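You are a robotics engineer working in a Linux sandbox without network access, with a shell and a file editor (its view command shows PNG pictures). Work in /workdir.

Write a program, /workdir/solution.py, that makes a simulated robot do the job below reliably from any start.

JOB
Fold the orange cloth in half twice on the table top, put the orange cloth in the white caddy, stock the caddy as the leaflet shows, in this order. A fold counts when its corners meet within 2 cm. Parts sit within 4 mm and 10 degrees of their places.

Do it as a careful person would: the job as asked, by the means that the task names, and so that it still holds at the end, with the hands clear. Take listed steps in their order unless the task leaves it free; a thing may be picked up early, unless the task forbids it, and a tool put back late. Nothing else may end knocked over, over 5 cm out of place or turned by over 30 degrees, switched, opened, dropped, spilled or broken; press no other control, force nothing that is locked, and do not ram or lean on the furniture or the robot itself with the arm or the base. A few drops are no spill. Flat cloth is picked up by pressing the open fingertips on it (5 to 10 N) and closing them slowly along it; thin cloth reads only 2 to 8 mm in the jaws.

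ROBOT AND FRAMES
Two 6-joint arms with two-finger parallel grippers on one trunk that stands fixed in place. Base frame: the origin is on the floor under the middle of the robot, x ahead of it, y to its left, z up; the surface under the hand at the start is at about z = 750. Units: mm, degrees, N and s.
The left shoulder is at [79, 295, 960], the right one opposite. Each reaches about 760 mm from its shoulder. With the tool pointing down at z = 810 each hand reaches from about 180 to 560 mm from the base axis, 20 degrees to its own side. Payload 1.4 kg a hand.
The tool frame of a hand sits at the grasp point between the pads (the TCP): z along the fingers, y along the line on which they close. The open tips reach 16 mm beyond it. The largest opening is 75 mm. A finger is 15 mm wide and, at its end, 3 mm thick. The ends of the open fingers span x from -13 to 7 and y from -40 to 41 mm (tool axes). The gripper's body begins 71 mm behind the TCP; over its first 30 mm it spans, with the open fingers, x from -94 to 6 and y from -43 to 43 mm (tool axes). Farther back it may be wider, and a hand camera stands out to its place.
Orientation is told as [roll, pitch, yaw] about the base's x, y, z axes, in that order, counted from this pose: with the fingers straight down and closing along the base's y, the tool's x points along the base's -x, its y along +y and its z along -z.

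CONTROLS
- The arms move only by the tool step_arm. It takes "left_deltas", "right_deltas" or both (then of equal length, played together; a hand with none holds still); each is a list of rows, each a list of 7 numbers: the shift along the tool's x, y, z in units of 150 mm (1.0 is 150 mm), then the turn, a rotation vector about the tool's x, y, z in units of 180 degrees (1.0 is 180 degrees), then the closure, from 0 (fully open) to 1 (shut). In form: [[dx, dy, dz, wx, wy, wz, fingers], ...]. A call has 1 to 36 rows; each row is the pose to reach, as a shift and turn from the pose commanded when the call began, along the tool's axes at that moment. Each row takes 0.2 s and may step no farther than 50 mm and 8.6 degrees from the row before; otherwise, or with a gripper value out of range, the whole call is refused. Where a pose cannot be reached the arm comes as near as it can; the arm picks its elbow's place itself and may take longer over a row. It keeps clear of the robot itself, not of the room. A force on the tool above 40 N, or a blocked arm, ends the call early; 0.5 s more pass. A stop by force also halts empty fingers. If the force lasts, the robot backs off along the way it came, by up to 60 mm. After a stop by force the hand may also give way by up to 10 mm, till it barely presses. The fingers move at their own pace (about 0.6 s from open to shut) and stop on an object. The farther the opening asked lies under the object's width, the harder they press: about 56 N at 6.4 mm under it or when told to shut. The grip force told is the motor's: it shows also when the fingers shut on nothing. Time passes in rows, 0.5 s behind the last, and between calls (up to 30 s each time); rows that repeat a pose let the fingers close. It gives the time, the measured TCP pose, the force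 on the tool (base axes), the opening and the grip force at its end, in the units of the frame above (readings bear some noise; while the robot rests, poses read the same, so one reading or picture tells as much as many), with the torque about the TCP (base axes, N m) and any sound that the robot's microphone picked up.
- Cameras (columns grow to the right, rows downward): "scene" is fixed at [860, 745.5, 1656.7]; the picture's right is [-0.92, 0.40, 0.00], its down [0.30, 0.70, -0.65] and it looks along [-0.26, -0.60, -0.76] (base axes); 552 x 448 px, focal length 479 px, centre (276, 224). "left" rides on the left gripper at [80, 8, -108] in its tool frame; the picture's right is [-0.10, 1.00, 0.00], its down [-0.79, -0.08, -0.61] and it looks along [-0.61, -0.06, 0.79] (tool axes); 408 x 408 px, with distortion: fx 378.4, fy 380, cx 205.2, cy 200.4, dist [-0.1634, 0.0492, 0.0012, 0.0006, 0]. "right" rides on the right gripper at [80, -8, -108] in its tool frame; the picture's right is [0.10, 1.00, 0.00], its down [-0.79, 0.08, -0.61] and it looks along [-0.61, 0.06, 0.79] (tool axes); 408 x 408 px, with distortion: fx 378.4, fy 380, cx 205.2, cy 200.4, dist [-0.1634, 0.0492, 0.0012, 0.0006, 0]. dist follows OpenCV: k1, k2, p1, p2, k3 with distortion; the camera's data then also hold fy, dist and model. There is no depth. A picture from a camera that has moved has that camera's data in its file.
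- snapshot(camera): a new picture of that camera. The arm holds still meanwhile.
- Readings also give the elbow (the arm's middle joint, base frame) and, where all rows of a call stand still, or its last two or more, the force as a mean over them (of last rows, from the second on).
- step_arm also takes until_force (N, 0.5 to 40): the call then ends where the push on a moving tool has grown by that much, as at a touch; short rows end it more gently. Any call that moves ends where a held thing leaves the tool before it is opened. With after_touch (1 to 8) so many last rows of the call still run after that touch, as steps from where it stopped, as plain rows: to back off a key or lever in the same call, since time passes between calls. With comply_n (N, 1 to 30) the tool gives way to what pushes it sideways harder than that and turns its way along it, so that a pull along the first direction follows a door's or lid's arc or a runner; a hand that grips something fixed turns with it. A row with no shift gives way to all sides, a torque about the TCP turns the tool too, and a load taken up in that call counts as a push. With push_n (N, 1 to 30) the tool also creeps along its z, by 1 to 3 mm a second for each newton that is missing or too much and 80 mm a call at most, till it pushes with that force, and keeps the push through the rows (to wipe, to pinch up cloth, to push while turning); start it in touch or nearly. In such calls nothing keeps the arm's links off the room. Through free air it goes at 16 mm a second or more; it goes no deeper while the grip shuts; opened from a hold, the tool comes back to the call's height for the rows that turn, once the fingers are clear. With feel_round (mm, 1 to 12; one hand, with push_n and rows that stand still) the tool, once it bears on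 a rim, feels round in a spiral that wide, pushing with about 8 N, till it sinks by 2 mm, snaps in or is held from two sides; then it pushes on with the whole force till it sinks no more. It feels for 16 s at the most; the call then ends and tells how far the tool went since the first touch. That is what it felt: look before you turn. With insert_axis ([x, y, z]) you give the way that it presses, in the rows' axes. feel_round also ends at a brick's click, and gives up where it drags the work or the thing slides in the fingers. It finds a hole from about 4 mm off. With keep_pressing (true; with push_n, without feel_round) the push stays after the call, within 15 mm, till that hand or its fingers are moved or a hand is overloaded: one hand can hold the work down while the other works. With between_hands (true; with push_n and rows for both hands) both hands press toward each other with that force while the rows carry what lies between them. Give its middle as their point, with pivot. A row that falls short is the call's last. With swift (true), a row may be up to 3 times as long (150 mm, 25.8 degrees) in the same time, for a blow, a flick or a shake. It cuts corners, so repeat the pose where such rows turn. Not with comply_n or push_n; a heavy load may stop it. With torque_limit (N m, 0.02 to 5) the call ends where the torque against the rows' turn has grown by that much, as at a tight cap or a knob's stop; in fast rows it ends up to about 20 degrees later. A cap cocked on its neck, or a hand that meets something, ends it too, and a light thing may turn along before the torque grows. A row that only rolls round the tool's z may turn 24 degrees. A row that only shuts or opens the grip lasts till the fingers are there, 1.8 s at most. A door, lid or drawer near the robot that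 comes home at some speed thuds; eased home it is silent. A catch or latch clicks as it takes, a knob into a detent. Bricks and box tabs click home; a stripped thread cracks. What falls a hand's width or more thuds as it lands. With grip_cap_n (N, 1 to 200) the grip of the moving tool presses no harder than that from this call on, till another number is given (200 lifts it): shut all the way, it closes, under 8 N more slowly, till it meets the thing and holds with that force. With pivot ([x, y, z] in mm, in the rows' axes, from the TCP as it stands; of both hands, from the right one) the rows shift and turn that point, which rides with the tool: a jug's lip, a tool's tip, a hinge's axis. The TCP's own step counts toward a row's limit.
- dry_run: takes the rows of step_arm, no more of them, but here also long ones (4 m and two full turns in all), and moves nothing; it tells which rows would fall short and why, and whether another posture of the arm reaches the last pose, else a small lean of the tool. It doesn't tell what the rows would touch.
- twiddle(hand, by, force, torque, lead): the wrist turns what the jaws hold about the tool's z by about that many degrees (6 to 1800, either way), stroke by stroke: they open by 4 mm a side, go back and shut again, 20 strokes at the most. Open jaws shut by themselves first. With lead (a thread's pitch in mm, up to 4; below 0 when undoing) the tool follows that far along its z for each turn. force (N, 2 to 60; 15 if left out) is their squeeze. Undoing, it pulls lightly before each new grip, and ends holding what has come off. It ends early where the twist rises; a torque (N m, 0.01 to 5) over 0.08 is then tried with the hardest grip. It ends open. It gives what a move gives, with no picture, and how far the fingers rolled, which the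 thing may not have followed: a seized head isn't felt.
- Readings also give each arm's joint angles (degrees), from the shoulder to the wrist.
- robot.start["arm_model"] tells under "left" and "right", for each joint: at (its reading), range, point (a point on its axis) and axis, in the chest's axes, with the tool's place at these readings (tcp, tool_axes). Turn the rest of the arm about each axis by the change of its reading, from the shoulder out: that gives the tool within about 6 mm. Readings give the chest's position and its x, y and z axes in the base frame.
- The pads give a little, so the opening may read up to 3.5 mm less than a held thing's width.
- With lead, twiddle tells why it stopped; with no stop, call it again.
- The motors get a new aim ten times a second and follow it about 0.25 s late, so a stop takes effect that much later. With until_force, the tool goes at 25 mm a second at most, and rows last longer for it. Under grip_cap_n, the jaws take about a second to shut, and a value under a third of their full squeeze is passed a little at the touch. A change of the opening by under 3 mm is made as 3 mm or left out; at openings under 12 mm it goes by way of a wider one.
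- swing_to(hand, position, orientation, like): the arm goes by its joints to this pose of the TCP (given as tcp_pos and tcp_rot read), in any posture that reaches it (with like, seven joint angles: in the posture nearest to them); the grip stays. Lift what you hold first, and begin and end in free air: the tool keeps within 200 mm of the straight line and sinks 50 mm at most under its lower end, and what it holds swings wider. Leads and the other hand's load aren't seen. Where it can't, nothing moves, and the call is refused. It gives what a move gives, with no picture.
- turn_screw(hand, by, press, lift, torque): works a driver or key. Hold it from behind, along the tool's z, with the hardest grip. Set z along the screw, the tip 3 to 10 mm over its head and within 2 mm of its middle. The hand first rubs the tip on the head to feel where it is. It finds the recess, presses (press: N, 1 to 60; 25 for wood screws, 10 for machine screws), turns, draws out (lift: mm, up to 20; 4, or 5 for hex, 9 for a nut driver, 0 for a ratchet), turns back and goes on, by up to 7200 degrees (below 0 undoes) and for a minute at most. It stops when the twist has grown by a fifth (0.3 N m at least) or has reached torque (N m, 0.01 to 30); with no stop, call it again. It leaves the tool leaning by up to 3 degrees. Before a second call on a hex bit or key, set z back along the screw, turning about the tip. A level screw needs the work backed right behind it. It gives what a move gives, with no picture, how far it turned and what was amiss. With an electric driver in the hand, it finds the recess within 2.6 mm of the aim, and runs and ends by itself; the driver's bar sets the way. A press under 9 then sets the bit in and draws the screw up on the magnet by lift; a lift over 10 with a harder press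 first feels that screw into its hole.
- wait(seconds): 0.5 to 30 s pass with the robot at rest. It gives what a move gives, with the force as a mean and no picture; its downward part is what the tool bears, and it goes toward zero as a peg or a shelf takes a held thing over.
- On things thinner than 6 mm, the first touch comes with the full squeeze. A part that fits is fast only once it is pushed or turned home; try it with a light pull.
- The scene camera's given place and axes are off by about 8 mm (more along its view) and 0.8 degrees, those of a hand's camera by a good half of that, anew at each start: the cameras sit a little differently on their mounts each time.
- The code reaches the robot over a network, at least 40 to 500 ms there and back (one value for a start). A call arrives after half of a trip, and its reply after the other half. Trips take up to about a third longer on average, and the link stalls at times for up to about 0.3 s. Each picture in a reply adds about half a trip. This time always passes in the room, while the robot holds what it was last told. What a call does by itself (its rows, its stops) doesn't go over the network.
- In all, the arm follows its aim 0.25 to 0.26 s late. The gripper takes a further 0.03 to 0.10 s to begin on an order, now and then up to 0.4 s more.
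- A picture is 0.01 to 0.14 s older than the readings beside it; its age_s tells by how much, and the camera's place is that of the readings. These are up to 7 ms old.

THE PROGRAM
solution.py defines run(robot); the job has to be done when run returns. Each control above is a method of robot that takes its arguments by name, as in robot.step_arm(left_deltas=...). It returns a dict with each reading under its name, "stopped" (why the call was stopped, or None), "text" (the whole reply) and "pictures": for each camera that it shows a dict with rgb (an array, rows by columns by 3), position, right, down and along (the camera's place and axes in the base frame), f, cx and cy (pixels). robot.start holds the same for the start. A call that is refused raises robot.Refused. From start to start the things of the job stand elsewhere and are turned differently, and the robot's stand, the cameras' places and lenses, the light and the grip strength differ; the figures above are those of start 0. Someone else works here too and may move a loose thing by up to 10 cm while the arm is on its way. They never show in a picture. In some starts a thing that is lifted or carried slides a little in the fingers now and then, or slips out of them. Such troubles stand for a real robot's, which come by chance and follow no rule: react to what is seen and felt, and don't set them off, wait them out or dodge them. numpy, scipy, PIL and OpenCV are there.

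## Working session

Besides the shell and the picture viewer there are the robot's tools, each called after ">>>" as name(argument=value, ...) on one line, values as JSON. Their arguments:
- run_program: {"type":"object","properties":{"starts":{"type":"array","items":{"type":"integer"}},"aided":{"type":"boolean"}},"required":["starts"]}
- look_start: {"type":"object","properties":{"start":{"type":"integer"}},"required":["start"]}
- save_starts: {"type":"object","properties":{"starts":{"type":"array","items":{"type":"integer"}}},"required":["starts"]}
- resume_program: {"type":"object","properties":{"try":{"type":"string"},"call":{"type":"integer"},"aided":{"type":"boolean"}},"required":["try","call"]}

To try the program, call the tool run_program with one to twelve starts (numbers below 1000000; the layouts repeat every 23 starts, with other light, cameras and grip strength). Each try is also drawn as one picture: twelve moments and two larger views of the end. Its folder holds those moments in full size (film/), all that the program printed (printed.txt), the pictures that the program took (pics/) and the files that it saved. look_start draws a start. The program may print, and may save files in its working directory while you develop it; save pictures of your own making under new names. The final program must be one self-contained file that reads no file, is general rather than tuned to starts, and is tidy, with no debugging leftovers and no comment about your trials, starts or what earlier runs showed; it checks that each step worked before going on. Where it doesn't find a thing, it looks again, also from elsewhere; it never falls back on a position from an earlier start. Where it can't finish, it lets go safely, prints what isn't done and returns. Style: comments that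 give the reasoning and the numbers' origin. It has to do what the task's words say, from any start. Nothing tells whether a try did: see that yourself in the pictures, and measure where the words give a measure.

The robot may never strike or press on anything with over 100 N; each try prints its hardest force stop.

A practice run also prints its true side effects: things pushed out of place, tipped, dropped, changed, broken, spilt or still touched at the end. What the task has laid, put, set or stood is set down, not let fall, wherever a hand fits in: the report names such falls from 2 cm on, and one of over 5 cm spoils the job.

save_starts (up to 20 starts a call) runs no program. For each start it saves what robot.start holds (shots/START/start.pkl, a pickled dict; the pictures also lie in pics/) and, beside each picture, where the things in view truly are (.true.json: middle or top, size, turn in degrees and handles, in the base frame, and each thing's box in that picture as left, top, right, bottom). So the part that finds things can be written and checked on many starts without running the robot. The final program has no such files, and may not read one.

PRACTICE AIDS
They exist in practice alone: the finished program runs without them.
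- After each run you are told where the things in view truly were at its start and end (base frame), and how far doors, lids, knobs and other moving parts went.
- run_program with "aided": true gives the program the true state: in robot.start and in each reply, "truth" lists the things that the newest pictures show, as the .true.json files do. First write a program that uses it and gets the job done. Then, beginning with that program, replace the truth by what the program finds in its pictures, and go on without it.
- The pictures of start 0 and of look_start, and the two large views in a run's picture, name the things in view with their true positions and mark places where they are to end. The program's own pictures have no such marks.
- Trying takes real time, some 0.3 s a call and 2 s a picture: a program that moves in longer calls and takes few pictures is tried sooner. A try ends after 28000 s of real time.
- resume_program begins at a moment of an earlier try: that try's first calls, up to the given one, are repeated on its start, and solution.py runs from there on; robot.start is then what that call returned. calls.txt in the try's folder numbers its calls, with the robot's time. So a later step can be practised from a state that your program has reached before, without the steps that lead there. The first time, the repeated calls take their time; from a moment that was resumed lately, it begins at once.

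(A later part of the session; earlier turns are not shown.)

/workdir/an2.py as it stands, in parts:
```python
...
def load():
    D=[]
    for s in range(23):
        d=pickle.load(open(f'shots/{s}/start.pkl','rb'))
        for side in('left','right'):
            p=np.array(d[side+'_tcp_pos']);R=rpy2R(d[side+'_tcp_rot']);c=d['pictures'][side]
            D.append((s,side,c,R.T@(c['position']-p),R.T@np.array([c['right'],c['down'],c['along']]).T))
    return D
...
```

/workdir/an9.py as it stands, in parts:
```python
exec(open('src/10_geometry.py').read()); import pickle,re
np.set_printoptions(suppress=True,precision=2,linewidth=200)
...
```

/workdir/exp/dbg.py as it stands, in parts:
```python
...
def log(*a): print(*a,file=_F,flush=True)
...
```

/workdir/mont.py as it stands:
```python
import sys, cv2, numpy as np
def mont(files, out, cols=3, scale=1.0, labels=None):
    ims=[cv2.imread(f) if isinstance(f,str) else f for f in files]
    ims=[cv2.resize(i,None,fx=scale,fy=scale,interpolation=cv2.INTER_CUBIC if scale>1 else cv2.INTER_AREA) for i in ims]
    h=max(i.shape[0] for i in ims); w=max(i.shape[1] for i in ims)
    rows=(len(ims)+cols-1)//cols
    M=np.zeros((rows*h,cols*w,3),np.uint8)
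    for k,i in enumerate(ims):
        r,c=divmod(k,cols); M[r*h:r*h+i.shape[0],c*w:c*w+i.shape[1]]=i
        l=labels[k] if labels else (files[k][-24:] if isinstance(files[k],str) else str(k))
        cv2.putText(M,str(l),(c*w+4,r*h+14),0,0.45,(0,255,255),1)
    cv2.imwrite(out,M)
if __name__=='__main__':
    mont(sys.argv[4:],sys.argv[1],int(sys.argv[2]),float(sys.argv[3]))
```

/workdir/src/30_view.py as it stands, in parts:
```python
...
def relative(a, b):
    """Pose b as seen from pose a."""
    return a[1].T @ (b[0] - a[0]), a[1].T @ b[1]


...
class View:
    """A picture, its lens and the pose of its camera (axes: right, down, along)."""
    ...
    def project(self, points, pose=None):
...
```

```bash
cd /workdir; cat exp/dbg.py exp/common.py exp/v.py exp/e7.py mk.sh show.py; for s in 1 9 19 8 18 2; do echo == $s; cat runs/011_start$s/log.txt | cut -c1-220 | tail -22; done
```

```text
import pickle, os, time, sys
np.set_printoptions(suppress=True,precision=1,linewidth=200)
LOG=[]; JL=[]; _F=open('log.txt','w')
def log(*a): print(*a,file=_F,flush=True)
_drive=drive
def drive(paths,free=True,**o):
    qb={a:a.q for a in paths}; s=_drive(paths,free,**o)
    for a in paths: JL.append(dict(side=a.side,qb=qb[a],q=a.q,qc=inverse(a.side,a.command),lead=a.lead,F=a.force,T=a.reply[a.side+'_wrist_torque'],free=free and not s,qt=a.joints(paths[a][-1])))
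    for a,p in paths.items():
        log('go',a.side[0],p[-1][0],'e',a.pose[0]-p[-1][0],turn_of(a.pose[1]@p[-1][1].T),'F',a.force,'gap',a.gap,'t',a.reply['time_s'],s or '', extra(a.reply))
    return s
def extra(r): return ' '.join(l for l in r['text'].split('\n') if not l.startswith(('left_','right_','chest','time_s','stopped','truth','left joints','right joints')))[:300]
class Loc:
    def __init__(s,robot):
        for t in robot.start['truth']:
            if t['name']=='white caddy' and 'top' in t: s.A=turn(t['yaw']*Z); s.o=vec(*t['top'][:2],0); s.yaw=t['yaw']
    def __call__(s,x,y,z): return s.o+s.A@vec(x,y,z)
    def inv(s,p): return (np.array(p,float)-s.o)@s.A
def find(r,name):
    for t in r.get('truth',[]):
        if t['name']==name: return t
def snap(arm,cam=None):
    cam=cam or arm.side; r=arm.robot.snapshot(camera=cam); LOG.append((cam,dict(r),dict(arm.reply,lead=getattr(arm,'lead',None)))); return r
def save(): pickle.dump(LOG,open('log.pkl','wb')); pickle.dump(JL,open('joints.pkl','wb'))
def lookpose(target,az,dist,tilt=0,roll=0):
    R=tool(az,tilt,roll); d=R@np.array([-.42,0,.907]); return np.array(target)-d*dist-R@np.array([80,0,-108]),R
TIP=vec(2,0,16)
def tipat(p,R): return (p-R@TIP,R)
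def tip(a): return a.pose[0]+a.pose[1]@TIP
HOME={s:(vec(230,470*k,1000),tool(20*k,20)) for s,k in(('left',1),('right',-1))}
SIGHT=unit(vec(-.42,0,.907))
def looks(a,target,dist,tilt=0,da=0,roll=0,low=880):
    best=None
    for t in np.arange(-20,66,5.):
        for d in dist*np.array([1,1.15,1.3,1.5,1.8,2.1]):
            R=tool(a.bearing(target)+da,t,roll); p=target-R@(SIGHT*d+vec(80,0,-108))
            cost=abs(t-tilt)+(d/dist-1)*40
            if (best is None or cost<best[0]) and p[2]>low and a.room((p,R))>5: best=(cost,(p,R))
def trav(a,p,**k): return a.move(*a.arc(a.pose,p),**k)
class Exp:
    def __init__(s,robot):
        s.robot=robot; S=s.S=Survey(robot); s.A=S.arms; s.L,s.R=S.arms['left'],S.arms['right']; s.T=Loc(robot)
        S.guess_caddy(vec(*s.T.o[:2],s.T.yaw))
        c=find(robot.start,'orange cloth'); s.key=tuple(int(x) for x in c['centre'][:2])
        C0=s.T.inv(c['own_corners']); d=C0-C0.mean(0); s.idx=[int(np.argmax(d[:,0]*a+d[:,1]*b)) for a,b in((-1,-1),(1,-1),(1,1),(-1,1))]
        for k,a in s.A.items(): a.swing(HOME[k])
        for k,a in s.A.items():
            V=[]
            for dist,tilt,da,roll in((330,10,-15,25),(330,30,20,-30),(420,10,0,0),(300,20,0,30)):
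                p=looks(a,s.W(40,30,760),dist,tilt,da,roll,900)
                if p is None: continue
                trav(a,p); V.append(S.picture(a))
            S.mounts[k]=true_mount(V,S.mounts[k]); log('cal',k,[(S.add(v,48),round(S.surprise)) for v in V]); trav(a,HOME[k])
        log('caddy',S.x[-3:]-np.r_[s.T.o[:2],s.T.yaw])
    def W(s,x,y,z): c=s.S.caddy; return at_height(c[0]+c[1]@vec(x,y,0),z)
    def inv(s,p): c=s.S.caddy; return (p-at_height(c[0],0))@c[1]
    def state(s,tag,a=None):
        r=snap(a or s.L,'scene'); c=find(r,'orange cloth')
        if c is None: c=find(snap(a or s.L),'orange cloth')
        C=s.T.inv(c['own_corners'])[s.idx]
        t=(tag,C.round().astype(int).tolist(),c['top_z'],c['lies_open'],[round(norm(C[i]-C[j])) for i,j in((0,3),(1,2),(0,1),(2,3),(0,2),(1,3))]); log(*t)
        if tag[0]=='F': print(tag,*t[2:])
        return [s.W(*c[:2],750) for c in C]
    def axes(s,a,pts,cd):
        az=a.bearing(pts[0]); best=None
        for dc in np.arange(-90,91,7.5):
            for tilt in np.arange(0,46,5.):
                for sg in(1,-1):
                    R=tool(cd+dc-90+(180 if sg<0 else 0),tilt)
                    cost=abs(dc)+tilt*.7+abs(wrap(heading(-R[:,0])-az))*.05
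                    if (best is None or cost<best[0]) and a.room(*[tipat(p,R) for p in pts])>3: best=(cost,R,dc,tilt)
        log('axes',a.side,best[2:]); return best[1]
    def both(s,P,speed,free=False):
        n=len(list(P.values())[0]); full={a:[a.pose,*p] for a,p in P.items()}
        spans=[max(max(mm/(.2*speed),deg/6,1e-3) for mm,deg in [apart(f[i],f[i+1]) for f in full.values()]) for i in range(n)]
        marks=np.r_[0,np.cumsum(spans)]; st=np.r_[.5,np.ones(max(0,int(np.ceil(marks[-1]-1.3)))),.55,.25]
        wh=np.interp(np.cumsum(st)/st.sum()*marks[-1],marks,np.arange(n+1)); ix=np.minimum(wh.astype(int),n-1)
        return drive({a:[blend(f[i],f[i+1],w-i) for i,w in zip(ix,wh)] for a,f in full.items()},free)
    def press(s,a,p,R,gap,N=9,z=751.5):
        trav(a,tipat(at_height(p,890),R),opening=gap); a.move(tipat(at_height(p,z+35),R),speed=120)
        t=tipat(at_height(p,z),R); a.move(tipat(at_height(p,z+10),R),speed=40); f0=a.force; e0=s.inv(tip(a))-s.inv(at_height(p,z))
        a.move(t,a.leaning(t,TIP,-N*Z),speed=30,free=False); log('press',e0,a.force-f0,s.inv(tip(a))-s.inv(at_height(p,z)))
    def shut(s,a,p,gap,step=4):
        for k in range(3):
            st=a.fingers(*np.arange(gap-step,10,-step*1.),0,0); log('shut',a.gap,a.force,s.inv(tip(a))-s.inv(p),(st or '')[:80])
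            if not st: break
            gap=a.gap; a.opening=gap; a.move(a.leaning(a.pose,TIP,-7*Z),speed=60,free=False)
    def view(s,a,tg,d=330):
        trav(a,looks(a,tg,d,-10),opening=75); a.rest(); snap(a)
VAR={(502,29):('QP',30,75,0),(517,28):('NP',30,65,0),(499,-45):('NP',40,75,0),(474,5):('QP',24,75,1),(515,10):('NN',30,75,0),(500,116):('QP',30,55,0)}
def run(robot):
  try:
    E=Exp(robot); W=E.W; L,Rt=E.L,E.R; v1,g1,g2,photo=VAR[E.key]
    if photo:
        R=tool(90,60); Rt.swing((vec(400,-300,950)-R@vec(80,0,-108),R))
        for roll in(20,90,-70):
            L.swing((vec(400,60,880),tool(-20,0,roll))); L.rest(); v=E.S.picture(Rt); PH.append((v,L.pose,L.q))
        trav(L,HOME['left']); Rt.swing(HOME['right'])
        pickle.dump([(v.rgb,v.pose,v.focal,v.centre,v.dist,p,q) for v,p,q in PH],open('photo.pkl','wb'))
    NL,NR,FR,FL=E.state('start')
    ml,mr=(NL+FL)/2,(NR+FR)/2; ex=unit(mr-ml); ey=np.cross(Z,ex); G={}
    Y0=E.S.caddy[1][:,1]; back=E.inv((ml+mr)/2)[1]+180
    for a,p,v in((L,ml+ex*(g1/2+8),v1[0]),(Rt,mr-ex*22,v1[1])):
        cd={'P':heading(ey),'Q':heading(ex),'N':a.bearing(p)+90}[v]
        G[a]=(p,E.axes(a,[p,p+Z*140,p-Y0*back+Z*135,p+Y0*20+Z*10],cd))
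    for a,(p,R) in G.items(): E.press(a,p,R,g1); snap(a); E.shut(a,p,g1)
    def go(G,d,prof,speed): return E.both({a:[tipat(p+d*s+Z*z,R) for s,z in prof] for a,(p,R) in G.items()},speed)
    go(G,Y0,[(0,30),(0,135),(-back,135),(-back,100)],100); E.state('hang'); [snap(a) for a in G]
    go(G,Y0,[(-back+50,95),(-back+100,60),(-back+145,22),(-back+175,12)],80); E.state('laid')
    for a in G: a.fingers(28,28)
    E.both({a:[(a.pose[0]+[0,0,110],a.pose[1])] for a in G},100)
    trav(Rt,HOME['right']); NL,NR,FR,FL=E.state('F1'); a=L; E.view(a,W(285,-60,750))
    l,r=(NL+FL)/2,(NR+FR)/2; ex=unit(r-l); ey=np.cross(Z,ex); p=(l+r)/2+ey*58
    R=E.axes(a,[p,p+Z*140,p+Z*130-ex*75,p+ex*85],heading(ex)); E.press(a,p,R,g2,11,754); snap(a); E.shut(a,p,g2,5); snap(a)
    G={a:(p,R)}; go(G,ex,[(0,30),(0,125),(-75,125)],100); E.state('hang'); snap(a)
    go(G,ex,[(-65,100),(-20,82),(25,55),(65,22),(85,12)],80); E.state('laid'); snap(a)
    a.fingers(30,30); a.move((a.pose[0]+[0,0,110],a.pose[1]),speed=100); E.state('F2'); E.view(a,p+ex*30,280)
  finally: save()
PH=[]
#!/bin/bash
# mk.sh exp/file.py : solution = all modules + debug helpers + experiment
cat src/[1-8]*.py exp/dbg.py exp/common.py exp/v.py $1 > solution.py
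import pickle,sys
from mont import *
# show.py run cols scale i,j,k [run i,j,k ...]
cols,scale=int(sys.argv[1]),float(sys.argv[2]); ims=[];lb=[]
for run,idx in zip(sys.argv[3::2],sys.argv[4::2]):
    L=pickle.load(open(f'runs/{run}/log.pkl','rb'))
    for i in map(int,idx.split(',')):
        im=L[i][1]['pictures'][L[i][0]]['rgb'][:,:,::-1]
        ims.append(im[:330] if L[i][0]!='scene' else im[60:390,100:508]); lb.append(f'{run[4:]}:{i}{L[i][0][0]}')
mont(ims,'tmp/a.png',cols,scale,lb)
== 1
go l [588.6  71.  776.9] e [-2.5  0.8  0.3] [0.1 0.2 0. ] F [-4.   1.4  0.8] gap 3.2 t 80.5  
go r [454.4 -59.1 778.1] e [-2.2 -4.4 -2. ] [-0.2  0.3  0.4] F [-2.8 -2.2 -0.1] gap 3.2 t 80.5  
laid [[153, -115, 755], [402, -110, 758], [386, -105, 753], [152, -52, 753]] 778.0 0.53 [64, 17, 248, 240, 233, 256]
go l [586.4  71.7 887.1] e [ -1.    0.7 -23. ] [ 0.8  2.  -0.1] F [ 0.3 -0.4 -1.4] gap 28.2 t 89.7  
go r [453.6 -63.4 886.3] e [-4.6 -3.7 -7.9] [-0.7  1.   0. ] F [-1.5 -0.2 -0.9] gap 28.2 t 89.7  
go r [ 230. -470. 1000.] e [ 4.8 -3.5  8.2] [-1.7 -0.8  0.6] F [ 0.2 -0.8  0.8] gap 28.2 t 93.4  
F1 [[153, -118, 753], [402, -110, 758], [386, -105, 753], [149, -52, 753]] 778.0 0.55 [67, 18, 249, 243, 233, 260]
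go l [421.5  82.4 935.6] e [-4.7 -0.1 -6.1] [ 0.7  1.5 -0.1] F [ 2.7 -1.1  1. ] gap 75.0 t 95.5  
axes left (np.float64(0.0), np.float64(25.0))
go l [502.9  36.7 905.3] e [-1.3 -0.3 -2.8] [0.4 0.5 0.4] F [-3.3  1.3 -0.4] gap 75.0 t 98.7  
go l [502.9  36.7 804.3] e [-0.7  1.9 -0.8] [ 0.3  0.5 -0.2] F [ 0.3 -0.1  1.2] gap 75.0 t 100.4  
go l [502.9  36.7 779.3] e [-1.5  0.6 -0.1] [-0.1  0.3  0.5] F [-0.1  0.1  0.7] gap 75.0 t 102.0  
go l [482.9  49.6 738.8] e [ 18.2 -12.2  33.8] [-3.  -4.5 -0. ] F [-2.2  0.8 11.6] gap 75.0 t 104.5  
press [ 0.7 -1.5  9.9] [-2.1  0.7 10.9] [ 0.8 -1.8  3.3]
shut 8.2 [-0.5  0.7 12.8] [ 0.5 -0.3  7.1] 
go l [561.4  83.7 890.3] e [-0.2 -1.7  1.7] [0.1 0.1 0.2] F [-4.4  1.1 -0.3] gap 8.0 t 111.6  
hang [[183, -107, 781], [221, -91, 779], [215, -89, 788], [198, -41, 766]] 907.0 0.13 [69, 11, 41, 56, 37, 57]
go l [436.7 -16.5 777.3] e [8.6 2.3 4.9] [ 0.4 -1.7  0.4] F [1.5 0.7 4.2] gap 8.0 t 115.5  
laid [[242, -109, 756], [272, -103, 753], [264, -96, 753], [242, -45, 753]] 795.0 0.27 [64, 10, 31, 56, 26, 65]
go l [442.2 -18.3 891.4] e [-1.7  2.2 -6.5] [0.6 0.7 0. ] F [ 0.1  0.8 -1.7] gap 30.1 t 119.2  
F2 [[240, -111, 753], [268, -103, 753], [260, -97, 753], [235, -46, 753]] 784.0 0.31 [65, 10, 30, 56, 24, 65]
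go l [441.   42.2 892.2] e [ 1.   0.5 -1.3] [ 0.  -0.  -0.4] F [-3.1  3.3 -1.8] gap 74.9 t 121.1  
== 9
go l [599.9  81.5 776.9] e [ 1.  -0.2  4.6] [-0.3 -0.2 -0.4] F [-4.   1.6  1.6] gap 2.1 t 86.0  
go r [464.2 -44.6 778.1] e [2.5 6.3 4.5] [ 1.2 -0.7  0.1] F [-3.3 -2.6  1.5] gap 3.3 t 86.0  
laid [[136, -101, 763], [383, -123, 759], [392, -110, 757], [167, -102, 752]] 776.0 0.49 [32, 16, 248, 226, 256, 218]
go l [600.7  81.9 886.9] e [ -3.6   2.  -20.9] [0.7 1.6 0. ] F [-1.4  1.2 -0.4] gap 28.2 t 96.3  
go r [466.9 -37.6 893.3] e [ 2.4 -2.   1.8] [-0.3 -0.3  0. ] F [-1.8 -2.4 -1.3] gap 28.2 t 96.3  
go r [ 230. -470. 1000.] e [ 1.4 -1.3  6.1] [-0.8 -0.4  0. ] F [ 1.5 -0.5  0.9] gap 28.2 t 100.3  
F1 [[136, -107, 763], [383, -123, 760], [392, -110, 757], [166, -104, 753]] 770.0 0.51 [31, 17, 247, 226, 256, 218]
go l [425.   87.9 935.6] e [1.  0.  0.3] [-0.4  0.1 -0.2] F [ 2.8 -1.1  0.3] gap 74.7 t 102.7  
axes left (np.float64(0.0), np.float64(20.0))
go l [501.7  56.6 905.7] e [-0.8  2.4 -1.5] [0.3 0.1 0.5] F [-2.7  1.3 -0.8] gap 64.8 t 106.1  
go l [501.7  56.6 804.7] e [-1.4  0.7 -2.6] [ 0.3  0.4 -0.3] F [0.7 0.3 1. ] gap 64.8 t 108.1  
go l [501.7  56.6 779.7] e [-0.1 -0.1 -0.8] [-0.1  0.4 -0.3] F [-0.3 -0.4  1.6] gap 64.8 t 109.8  
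go l [483.2  67.3 741.4] e [ 17.1 -10.1  32.1] [-2.4 -4.2 -0.1] F [ 0.2  0.4 11.4] gap 64.5 t 112.5  
press [ 0.2 -0.1  9.2] [0.5 0.8 9.8] [ 0.6 -1.4  3.8]
shut 8.4 [-1.3  0.2 11.6] [ 0.2 -0.7  7.7] 
go l [557.9 106.3 890.7] e [ 1.6 -0.8  3.3] [-0.1 -0.8  0.3] F [-3.7  1.6 -1.5] gap 8.1 t 120.2  
hang [[187, -106, 775], [219, -89, 778], [223, -89, 765], [211, -91, 770]] 902.0 0.12 [29, 14, 37, 13, 42, 11]
go l [438.    0.3 777.7] e [6.5 4.6 7.2] [ 0.4 -1.4  0.2] F [1.8 3.3 4.5] gap 7.8 t 124.4  
laid [[236, -126, 758], [276, -119, 753], [247, -109, 753], [235, -120, 753]] 791.0 0.25 [8, 30, 41, 17, 21, 41]
go l [442.7   1.7 891.8] e [ 2.5 -2.4  0.4] [-0.5 -0.4  0.1] F [-0.4  0.8 -0.8] gap 29.7 t 128.8  
F2 [[231, -128, 757], [272, -119, 753], [243, -110, 753], [230, -122, 753]] 783.0 0.28 [7, 30, 42, 18, 22, 42]
go l [439.1  60.9 892.2] e [ 3.  -3.1  1.1] [-0.3 -0.7 -0.3] F [-3.1  1.6 -1.4] gap 75.0 t 130.7  
== 19
go l [567.9   3.8 776.9] e [-12.5  13.7  13.6] [ 0.1  0.1 -0.2] F [ 0.6 -0.1 -1.5] gap 3.9 t 74.3 out of reach left hand out of reach, approached as far as the arm can: row 1 (row 1: the arm would meet the other arm; sho
go r [ 441.4 -121.9  778. ] e [-20.7  23.7  24.7] [ 0.1 -0.3  0.1] F [ 1.7  1.8 -0.8] gap 3.8 t 74.3 out of reach left hand out of reach, approached as far as the arm can: row 1 (row 1: the arm would meet the other arm; 
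laid [[156, -124, 753], [404, -132, 753], [412, 54, 753], [170, 91, 753]] 804.0 0.84 [216, 186, 248, 244, 312, 323]
go l [555.4  17.4 900.7] e [ 4.1 -1.7 19.7] [-0.5 -0.9 -0.1] F [-5.5  2.3 -2. ] gap 27.9 t 78.9  
go r [ 417.5 -100.9  914.6] e [ 5.   2.8 14.7] [ 0.4 -0.8 -0.5] F [ 0.2 -0.1 -1.1] gap 27.8 t 78.9  
go r [ 230. -470. 1000.] e [-2.4  3.4 16.6] [-0.2 -0.7 -0.3] F [ 1.2 -1.   1.6] gap 27.8 t 82.3  
F1 [[156, -138, 754], [405, -134, 753], [413, 54, 753], [175, 96, 753]] 791.0 0.89 [235, 188, 249, 241, 320, 325]
go l [413.7  28.7 935.6] e [ 4.4 -0.8 11.1] [ 0.1 -0.2  0. ] F [ 2.  -0.9  0.3] gap 74.5 t 84.1  
axes left (np.float64(0.0), np.float64(40.0))
go l [524.3 -77.2 903.5] e [-19.7  10.6  -9.4] [ 2.6  3.5 -0.3] F [ 3.  -1.8  0.5] gap 74.5 t 87.7  
go l [524.3 -77.2 802.5] e [-21.6  17.4  -8.7] [ 2.5  3.2 -0.1] F [0.1 0.2 1.6] gap 74.5 t 89.7  
go l [524.3 -77.2 777.5] e [-15.3  13.   -6. ] [1.7 2.4 0.2] F [-3.3  2.8  3.4] gap 74.5 t 91.4  
go l [498.8 -55.6 721. ] e [ 19.2 -17.1  46.7] [-5.4 -6.  -0.3] F [-2.5  3.8 14.9] gap 74.5 t 95.0  
press [  1.8 -20.7   3.5] [ 0.8  1.  11.5] [ 1.3 -7.7  0.3]
shut 6.8 [-1.8  1.9 12.5] [ 4.1 -4.4  4.3] 
go l [581.5 -28.7 888.5] e [ 1.4  0.6 -3.9] [0.3 0.7 0.1] F [-3.4  2.2 -0.6] gap 6.8 t 109.3  
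hang [[197, 3, 753], [244, -53, 753], [260, 71, 770], [196, 112, 753]] 880.0 0.25 [110, 127, 73, 78, 95, 172]
go l [ 459.5 -132.3  775.5] e [ 0.4 12.1  0.5] [ 0.8 -0.4  0.9] F [-0.1  2.5  3.1] gap 6.8 t 113.0  
laid [[205, 11, 757], [308, -69, 753], [287, 85, 753], [237, 90, 753]] 784.0 0.43 [85, 155, 130, 50, 110, 173]
go l [ 457.1 -122.9  884.5] e [1.6 0.6 8.1] [-0.6 -0.5  0.2] F [ 0.6  0.2 -1. ] gap 29.7 t 116.7  
F2 [[200, 8, 755], [308, -69, 753], [286, 88, 753], [235, 95, 753]] 786.0 0.46 [95, 158, 132, 51, 118, 179]
go l [432.1 -35.6 913.6] e [ 2.9 -2.8 -4.5] [ 0.3 -0.1  0.3] F [-3.8  2.6 -2.9] gap 74.5 t 118.5  
== 8
go l [565.8  78.7 777.3] e [-0.1 -1.   1.5] [-0.2 -0.5 -0.2] F [-4.   2.5  0.1] gap 0.0 t 89.9  
go r [438.3 -54.3 778.1] e [1.1 1.2 2.2] [ 0.2 -0.5  0.2] F [-2.6 -1.5 -0.8] gap 0.0 t 89.9  
laid [[164, -123, 754], [413, -122, 753], [404, 107, 753], [170, 109, 753]] 765.0 0.95 [232, 229, 249, 235, 333, 335]
go l [565.6  78.  889.3] e [ 2.  -1.3  4.7] [-0.3 -0.8 -0. ] F [-3.3  1.5 -0.6] gap 28.1 t 96.0  
go r [442.  -51.5 890.1] e [-0.7 -1.6  1.9] [ 0.1 -0.1  0. ] F [-1.  -0.9 -0.5] gap 28.1 t 96.0  
go r [ 230. -470. 1000.] e [-1.2  1.2  4.9] [-1.  -0.6 -0. ] F [ 0.5 -0.8  0.9] gap 28.1 t 100.0  
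F1 [[164, -123, 754], [413, -122, 753], [404, 107, 753], [170, 109, 753]] 765.0 0.95 [232, 229, 249, 235, 333, 335]
go l [404.3  92.2 935.6] e [ 0.8 -0.2 -3.8] [-0.1  0.2  0.1] F [ 3.6 -1.2  0.1] gap 74.9 t 102.5  
axes left (np.float64(0.0), np.float64(35.0))
go l [539.8 -21.7 904.3] e [-1.8 -2.6 -0.3] [-0.4  0.3 -0.1] F [-2.2  2.1 -1.5] gap 74.9 t 106.5  
go l [539.8 -21.7 803.3] e [-1.7  1.  -1.8] [ 0.1  0.2 -0.2] F [-0.4  0.7  0.3] gap 74.9 t 108.5  
go l [539.8 -21.7 778.3] e [1.2 0.9 0.5] [ 0.1 -0.4  0.1] F [ 0.3 -1.2  0.9] gap 74.9 t 110.3  
go l [514.4  -3.8 726.5] e [ 24.6 -18.4  42.1] [-4.4 -6.   0. ] F [-1.1  2.1 11.1] gap 74.9 t 113.7  
press [-1.6  0.3 10.5] [-1.4  3.3 10.2] [ 0.9 -0.2  0.4]
shut 7.2 [-4.1  2.6 10.9] [1.4 1.6 4.4] 
go l [592.8  31.3 889.3] e [ 0.8 -0.2 -0.4] [-0.1 -0.3  0.2] F [-4.1  1.9 -1.4] gap 6.8 t 126.7  
hang [[163, -45, 754], [339, 42, 753], [235, 105, 778], [177, 105, 779]] 883.0 0.34 [153, 124, 195, 57, 167, 175]
go l [479.7 -81.8 776.3] e [9.2 0.3 8.1] [-0.5 -1.7  0.5] F [1.4 1.6 2.9] gap 6.8 t 131.4  
laid [[191, 13, 754], [371, 33, 752], [285, 117, 778], [271, 110, 787]] 790.0 0.34 [130, 123, 181, 18, 142, 131]
go l [486.  -84.  891.9] e [ 0.3 -1.1 -3.5] [-0.2  0.1 -0.2] F [ 1.1  0.  -1.1] gap 29.9 t 136.3  
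F2 [[189, 11, 754], [367, 33, 753], [280, 119, 771], [264, 112, 775]] 794.0 0.36 [128, 123, 180, 18, 143, 132]
go l [464.6  -3.7 881.4] e [ 1.9 -2.4 -0.6] [-0.5 -0.5 -0.1] F [-3.2  1.7 -0.9] gap 74.9 t 138.6  
== 18
go l [ 230.  470. 1000.] e [1.5 1.3 2.2] [ 0.5 -0.8 -0.1] F [0.3 1.9 0.5] gap 75.1 t 59.5  
start [[154, -160, 754], [402, -147, 753], [374, 97, 753], [159, 83, 753]] 776.0 0.98 [243, 246, 248, 215, 338, 334]
axes left (np.float64(0.0), np.float64(20.0))
axes right (np.float64(0.0), np.float64(0.0))
go l [532.3  82.5 905.7] e [-1.  -0.1  2.2] [-0.1 -0.2  0.4] F [-4.5  1.1 -2.3] gap 24.1 t 65.1  
go l [532.3  82.5 802.2] e [-0.2 -0.1  1.2] [ 0.3 -0.1 -0.5] F [0.3 0.6 1.3] gap 24.1 t 67.1  
go l [532.3  82.5 777.2] e [-0.4 -1.2  0.9] [-0.2  0.1  0.1] F [ 0.4 -0.2  1. ] gap 24.1 t 68.7  
go l [516.3  90.2 742.7] e [14.  -7.7 23.4] [-1.8 -3.4  0.1] F [ 0.1 -1.1  7.5] gap 24.1 t 71.1  
press [ 1.1  0.6 10.9] [-0.3 -0.9  6.5] [ 1.4 -1.5 -1.2]
shut 0.0 [-0.8 -0.1  7.3] [ 0.5 -2.1  0.1] 
go r [412.4 -61.8 906. ] e [-1.7  0.7  0.5] [-0.3  0.  -0.1] F [-3.1 -2.4 -0.9] gap 24.1 t 77.1  
go r [412.4 -61.8 802.5] e [0.3 0.3 0.1] [0.1 0.1 0.2] F [-0.6 -0.4  1.6] gap 24.1 t 79.1  
go r [412.4 -61.8 777.5] e [ 0.7 -0.4  0.8] [-0.  -0.4 -0.4] F [-0.3  0.3  0.7] gap 24.1 t 80.7  
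go r [406.1 -64.9 751.7] e [4.7 2.5 9.3] [ 0.6 -1.1  0.1] F [0.  0.1 5.8] gap 24.1 t 82.7  
press [-0.3  0.9 10.7] [ 0.3 -0.2  5.1] [ 1.7 -0.8 -6.4]
shut 6.8 [-0.7 -1.4  6.9] [ 1.6 -2.1 -4.7] 
go l [426.  185.8 865.7] e [ 106.9 -102.5  -32.8] [ 0.1  0.1 -0. ] F [ 0.5  0.8 -0.7] gap 0.0 t 91.4 stopped in row 6 (left hand): the held thing left the tool; the commanded pose is now the measured one 
go r [306.   41.5 866. ] e [ 110.4 -106.1  -32.2] [-0.3 -0.3 -0.2] F [-2.  -0.2 -0.9] gap 6.5 t 91.4 stopped in row 6 (left hand): the held thing left the tool; the commanded pose is now the measured one 
hang [[177, -160, 754], [419, -100, 753], [412, 54, 753], [171, 82, 753]] 834.0 0.87 [242, 155, 249, 243, 318, 307]
go l [551.6  63.9 777.7] e [1.5 1.2 1.8] [ 0.3 -0.2  0.4] F [-5.   1.5  0.5] gap 0.0 t 96.1  
go r [431.6 -80.4 778. ] e [1.2 1.5 0.6] [ 0.3 -0.3 -0.3] F [-2.3 -1.5  0.3] gap 6.5 t 96.1  
laid [[180, -158, 754], [422, -100, 755], [453, -66, 760], [252, 60, 753]] 780.0 0.64 [230, 46, 250, 237, 289, 233]
== 2
caddy [-4.3 -4.  -0.4]
start [[148, -161, 754], [396, -165, 753], [385, 80, 753], [170, 81, 753]] 776.0 0.97 [242, 246, 248, 216, 338, 334]
axes left (np.float64(0.0), np.float64(20.0))
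axes right (np.float64(0.0), np.float64(20.0))
go l [558.6 180.5 905.7] e [-5.2  0.5 -4.2] [-0.3  0.8 -0.5] F [-4.6  1.4 -2.2] gap 30.3 t 49.6  
go l [558.6 180.5 802.2] e [-0.9  0.6  0.1] [ 0.1  0.2 -0. ] F [ 0.  -0.1  0.9] gap 30.3 t 51.6  
go l [558.6 180.5 777.2] e [-0.5  0.1 -0.8] [-0.  -0.1  0. ] F [ 0.  -0.3  1.2] gap 30.3 t 53.3  
go l [542.3 185.1 743.4] e [16.  -4.8 25.6] [-1.  -3.9 -0. ] F [ 0.9 -0.2  7.8] gap 30.3 t 55.8  
press [ 0.3 -0.4  9.2] [0.9 0.1 6.6] [ 0.3 -0.1  1.7]
shut 6.4 [-0.9  0.3 10. ] [ 1.1 -0.1  3. ] 
go r [423.9  45.7 905.7] e [ 2.8  2.9 -1.2] [ 0.2 -0.6 -0.1] F [-2.6 -2.9 -0.7] gap 30.3 t 67.6  
go r [423.9  45.7 802.2] e [-1.4 -1.4 -1.4] [-0.2  0.3 -0. ] F [-0.1 -0.4  0.9] gap 30.3 t 69.5  
go r [423.9  45.7 777.2] e [ 0.3 -0.1 -1.8] [-0.   0.2  0. ] F [-0.1 -0.3  0.7] gap 30.3 t 71.3  
go r [411.1  33.3 744.2] e [11.2 12.2 20.9] [ 2.6 -2.9  0.3] F [ 1.1  0.7 10.5] gap 30.3 t 73.7  
press [-0.1  0.2  8.2] [1.2 1.  9.8] [ 1.3 -1.  -2.2]
shut 3.4 [-0.9  0.4 11.4] [ 1.2 -1.2 -0.7] 
go l [461.2 279.2 865.7] e [ 0.2  0.2 -1.1] [-0.1  0.7  0.3] F [-0.1 -0.6  0.1] gap 6.2 t 80.3  
go r [326.5 144.4 865.7] e [-1.7 -0.3 -0.6] [-0.1 -0.  -0.4] F [0.7 1.5 1.3] gap 3.4 t 80.3  
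hang [[147, -209, 746], [389, -180, 741], [383, -165, 756], [153, -123, 767]] 861.0 0.22 [89, 21, 244, 235, 240, 244]
go l [584.2 154.6 777.7] e [-5.4  1.6  1.7] [0.2 0.9 0.1] F [-4.8  0.9  0.5] gap 6.2 t 85.1  
go r [449.5  19.8 777.7] e [1.7 1.  1.5] [ 0.6 -0.5 -0.2] F [-2.2 -2.   0.3] gap 3.4 t 85.1  
laid [[146, -122, 753], [393, -107, 754], [375, -93, 753], [131, -59, 753]] 778.0 0.54 [65, 23, 248, 246, 231, 267]
```

```bash
cd /workdir; python3 - <<'E'
import pickle
for s in (1,9,2,8):
    L=pickle.load(open(f'runs/011_start{s}/log.pkl','rb')); print(s,[(i,l[0]) for i,l in enumerate(L)])
E
grep -v '^go' runs/011_start1/log.txt | cut -c1-200; grep -v '^go' runs/011_start8/log.txt | cut -c1-200; python3 show.py 4 1 011_start1 0,1,2,3,4,5,6,7,8,11,13,16
```

```text
1 [(0, 'scene'), (1, 'left'), (2, 'right'), (3, 'scene'), (4, 'left'), (5, 'right'), (6, 'scene'), (7, 'scene'), (8, 'left'), (9, 'left'), (10, 'left'), (11, 'scene'), (12, 'left'), (13, 'scene'), (14, 'left'), (15, 'scene'), (16, 'left')]
9 [(0, 'scene'), (1, 'left'), (2, 'right'), (3, 'scene'), (4, 'left'), (5, 'right'), (6, 'scene'), (7, 'scene'), (8, 'left'), (9, 'left'), (10, 'left'), (11, 'scene'), (12, 'left'), (13, 'scene'), (14, 'left'), (15, 'scene'), (16, 'left')]
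2 [(0, 'scene'), (1, 'left'), (2, 'right'), (3, 'scene'), (4, 'left'), (5, 'right'), (6, 'scene')]
8 [(0, 'scene'), (1, 'left'), (2, 'right'), (3, 'scene'), (4, 'left'), (5, 'right'), (6, 'scene'), (7, 'scene'), (8, 'left'), (9, 'left'), (10, 'left'), (11, 'scene'), (12, 'left'), (13, 'scene'), (14, 'left'), (15, 'scene'), (16, 'left')]
cal left [(True, 6), (True, 1), (True, 5), (True, 3)]
cal right [(True, 9), (True, 4), (True, 2), (True, 3)]
caddy [  9.6 -11.5  -1. ]
start [[156, -146, 754], [404, -156, 753], [399, 91, 753], [183, 95, 753]] 776.0 0.98 [243, 246, 249, 216, 339, 335]
axes left (np.float64(0.0), np.float64(30.0))
axes right (np.float64(0.0), np.float64(5.0))
press [-1.1 -0.2 10. ] [-5.5  2.9  9.9] [-1.3 -0.1  3.3]
shut 17.1 [-0.1  0.7  4.1] [-1.7  2.2  6.7] stopped in row 3 (left hand): the held thing left the tool; the commanded pose i
shut 3.2 [-0.1 -0.8  8.4] [-0.9  1.5  5.3] 
press [3.2 0.7 6.1] [-1.1  0.2  4.7] [ 2.7  0.7 -6.3]
shut 5.0 [-0.5  0.7  7.8] [ 2.8  1.3 -4.8] 
hang [[162, -192, 737], [404, -198, 747], [395, -180, 749], [162, -125, 769]] 864.0 0.24 [74, 21, 243, 240, 233, 254]
laid [[153, -115, 755], [402, -110, 758], [386, -105, 753], [152, -52, 753]] 778.0 0.53 [64, 17, 248, 240, 233, 256]
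F1 [[153, -118, 753], [402, -110, 758], [386, -105, 753], [149, -52, 753]] 778.0 0.55 [67, 18, 249, 243, 233, 260]
axes left (np.float64(0.0), np.float64(25.0))
press [ 0.7 -1.5  9.9] [-2.1  0.7 10.9] [ 0.8 -1.8  3.3]
shut 8.2 [-0.5  0.7 12.8] [ 0.5 -0.3  7.1] 
hang [[183, -107, 781], [221, -91, 779], [215, -89, 788], [198, -41, 766]] 907.0 0.13 [69, 11, 41, 56, 37, 57]
laid [[242, -109, 756], [272, -103, 753], [264, -96, 753], [242, -45, 753]] 795.0 0.27 [64, 10, 31, 56, 26, 65]
F2 [[240, -111, 753], [268, -103, 753], [260, -97, 753], [235, -46, 753]] 784.0 0.31 [65, 10, 30, 56, 24, 65]
cal left [(True, 4), (False, 116), (True, 1), (True, 3)]
cal right [(True, 3), (True, 4), (True, 3), (True, 4)]
caddy [-10.5   2.5   0. ]
start [[163, -127, 754], [412, -130, 753], [399, 116, 753], [184, 115, 753]] 776.0 0.97 [242, 246, 248, 215, 338, 334]
axes left (np.float64(0.0), np.float64(25.0))
axes right (np.float64(0.0), np.float64(5.0))
press [-0.3  1.4 12.6] [ 1.1 -0.6  7.4] [0.7 0.7 2. ]
shut 4.0 [-2.3  0.9  9.1] [0.4 0.9 3.2] 
press [0.5 0.2 9.6] [ 0.3 -1.7  6.3] [ 0.3 -0.6 -1.1]
shut 0.0 [-1.1 -0.2  6.4] [0.7 0.3 0.3] 
hang [[164, -123, 754], [413, -122, 753], [404, 107, 753], [170, 109, 753]] 765.0 0.95 [232, 229, 249, 235, 333, 335]
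laid [[164, -123, 754], [413, -122, 753], [404, 107, 753], [170, 109, 753]] 765.0 0.95 [232, 229, 249, 235, 333, 335]
F1 [[164, -123, 754], [413, -122, 753], [404, 107, 753], [170, 109, 753]] 765.0 0.95 [232, 229, 249, 235, 333, 335]
axes left (np.float64(0.0), np.float64(35.0))
press [-1.6  0.3 10.5] [-1.4  3.3 10.2] [ 0.9 -0.2  0.4]
shut 7.2 [-4.1  2.6 10.9] [1.4 1.6 4.4] 
hang [[163, -45, 754], [339, 42, 753], [235, 105, 778], [177, 105, 779]] 883.0 0.34 [153, 124, 195, 57, 167, 175]
laid [[191, 13, 754], [371, 33, 752], [285, 117, 778], [271, 110, 787]] 790.0 0.34 [130, 123, 181, 18, 142, 131]
F2 [[189, 11, 754], [367, 33, 753], [280, 119, 771], [264, 112, 775]] 794.0 0.36 [128, 123, 180, 18, 143, 132]
```

View /workdir/tmp/a.png

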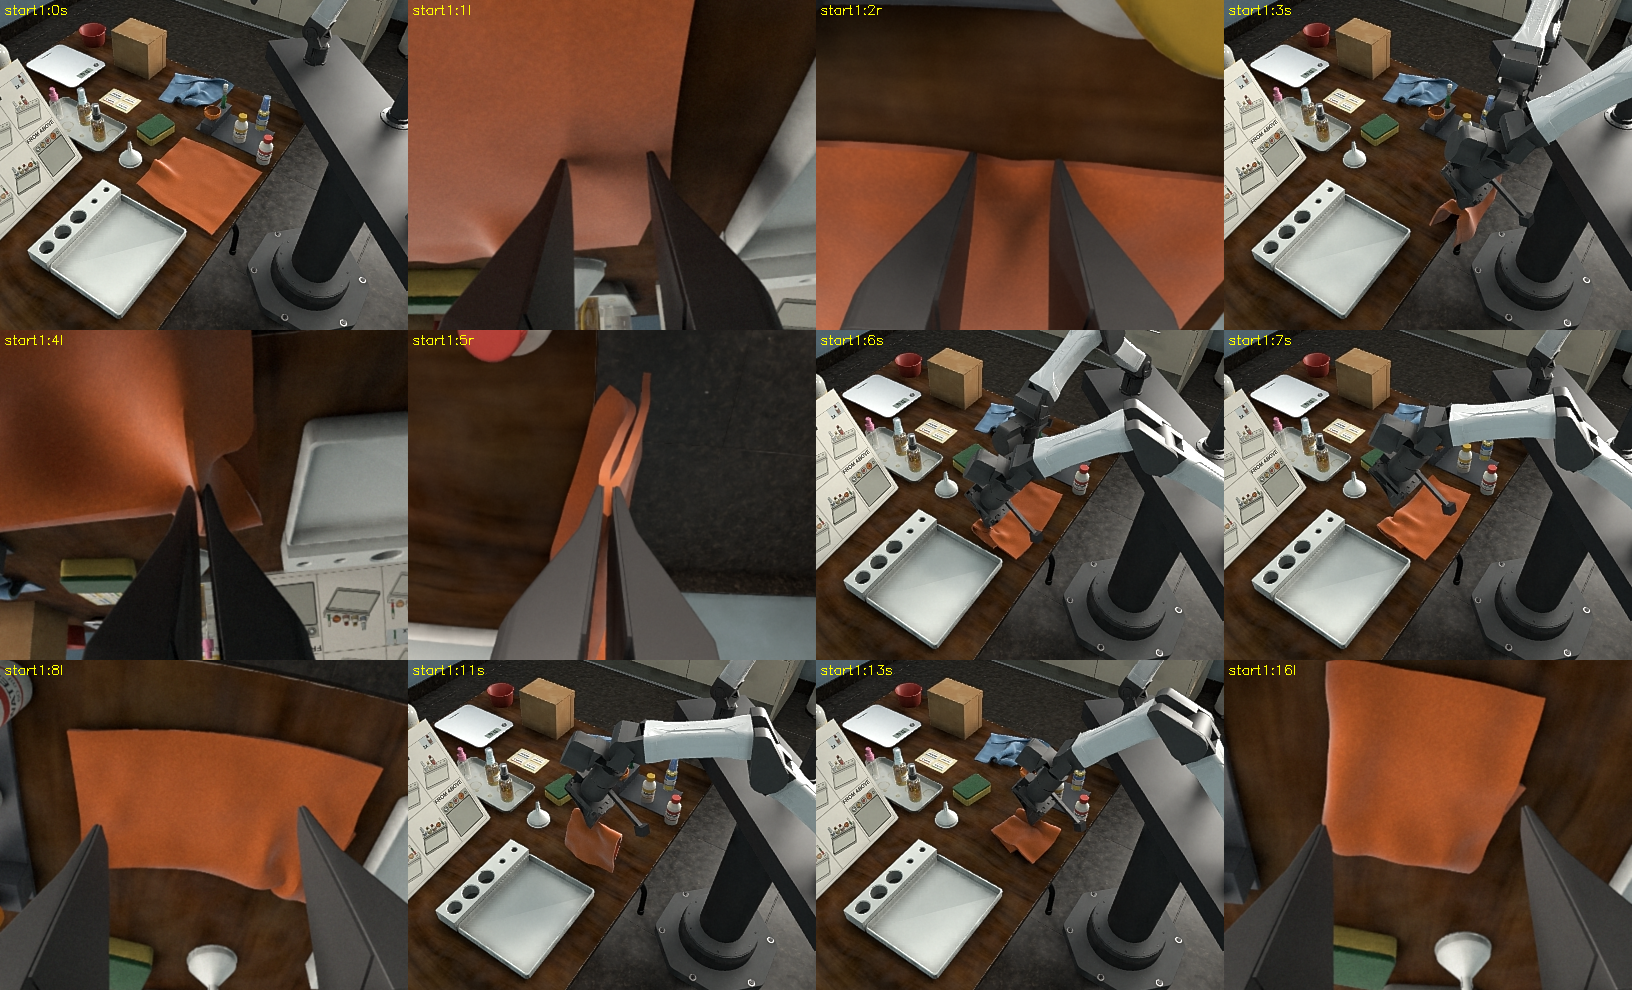

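```bash
cd /workdir; cat > tmp/ph.py <<'E'
import pickle,sys
exec(open('src/10_geometry.py').read()+open('src/20_arm.py').read()+open('src/30_view.py').read())
P=pickle.load(open('runs/011_start18/photo.pkl','rb'))
out=[]
for rgb,pose,f,c,d,lp,q in P:
    v=View(dict(rgb=rgb,f=f[0],fy=f[1],cx=c[0],cy=c[1],dist=d,position=pose[0],right=pose[1][:,0],down=pose[1][:,1],along=pose[1][:,2]))
    im=cv2.resize((np.clip((rgb/255.)**.55,0,1)*255).astype(np.uint8)[:,:,::-1],None,fx=2,fy=2,interpolation=cv2.INTER_CUBIC)
    print(relative(lp,pose)[0].round())
    e=relative(lp,pose)[0]; ax=0 if abs(e[1])>abs(e[0]) else 1
    for a in range(-120,121,40):
        for z in range(-240,21,40):
            p=np.zeros(3); p[ax]=a; p[2]=z
            u=v.project(lp[0]+lp[1]@p)*2+.5
            cv2.circle(im,tuple(u.astype(int)),2,(0,0,255),-1)
            if z==0 or a==120: cv2.putText(im,f"{'xy'[ax]}{a},{z}",tuple(u.astype(int)),0,.35,(0,255,255),1)
    out.append(cv2.rotate(im,cv2.ROTATE_180) if 0 else im)
cv2.imwrite('tmp/a.png',np.hstack([o[:700,100:750] for o in out]))
E
python3 tmp/ph.py
```

```text
[ -12. -367.  -63.]
[ 341. -136.  -61.]
[-370.   13.  -64.]
```

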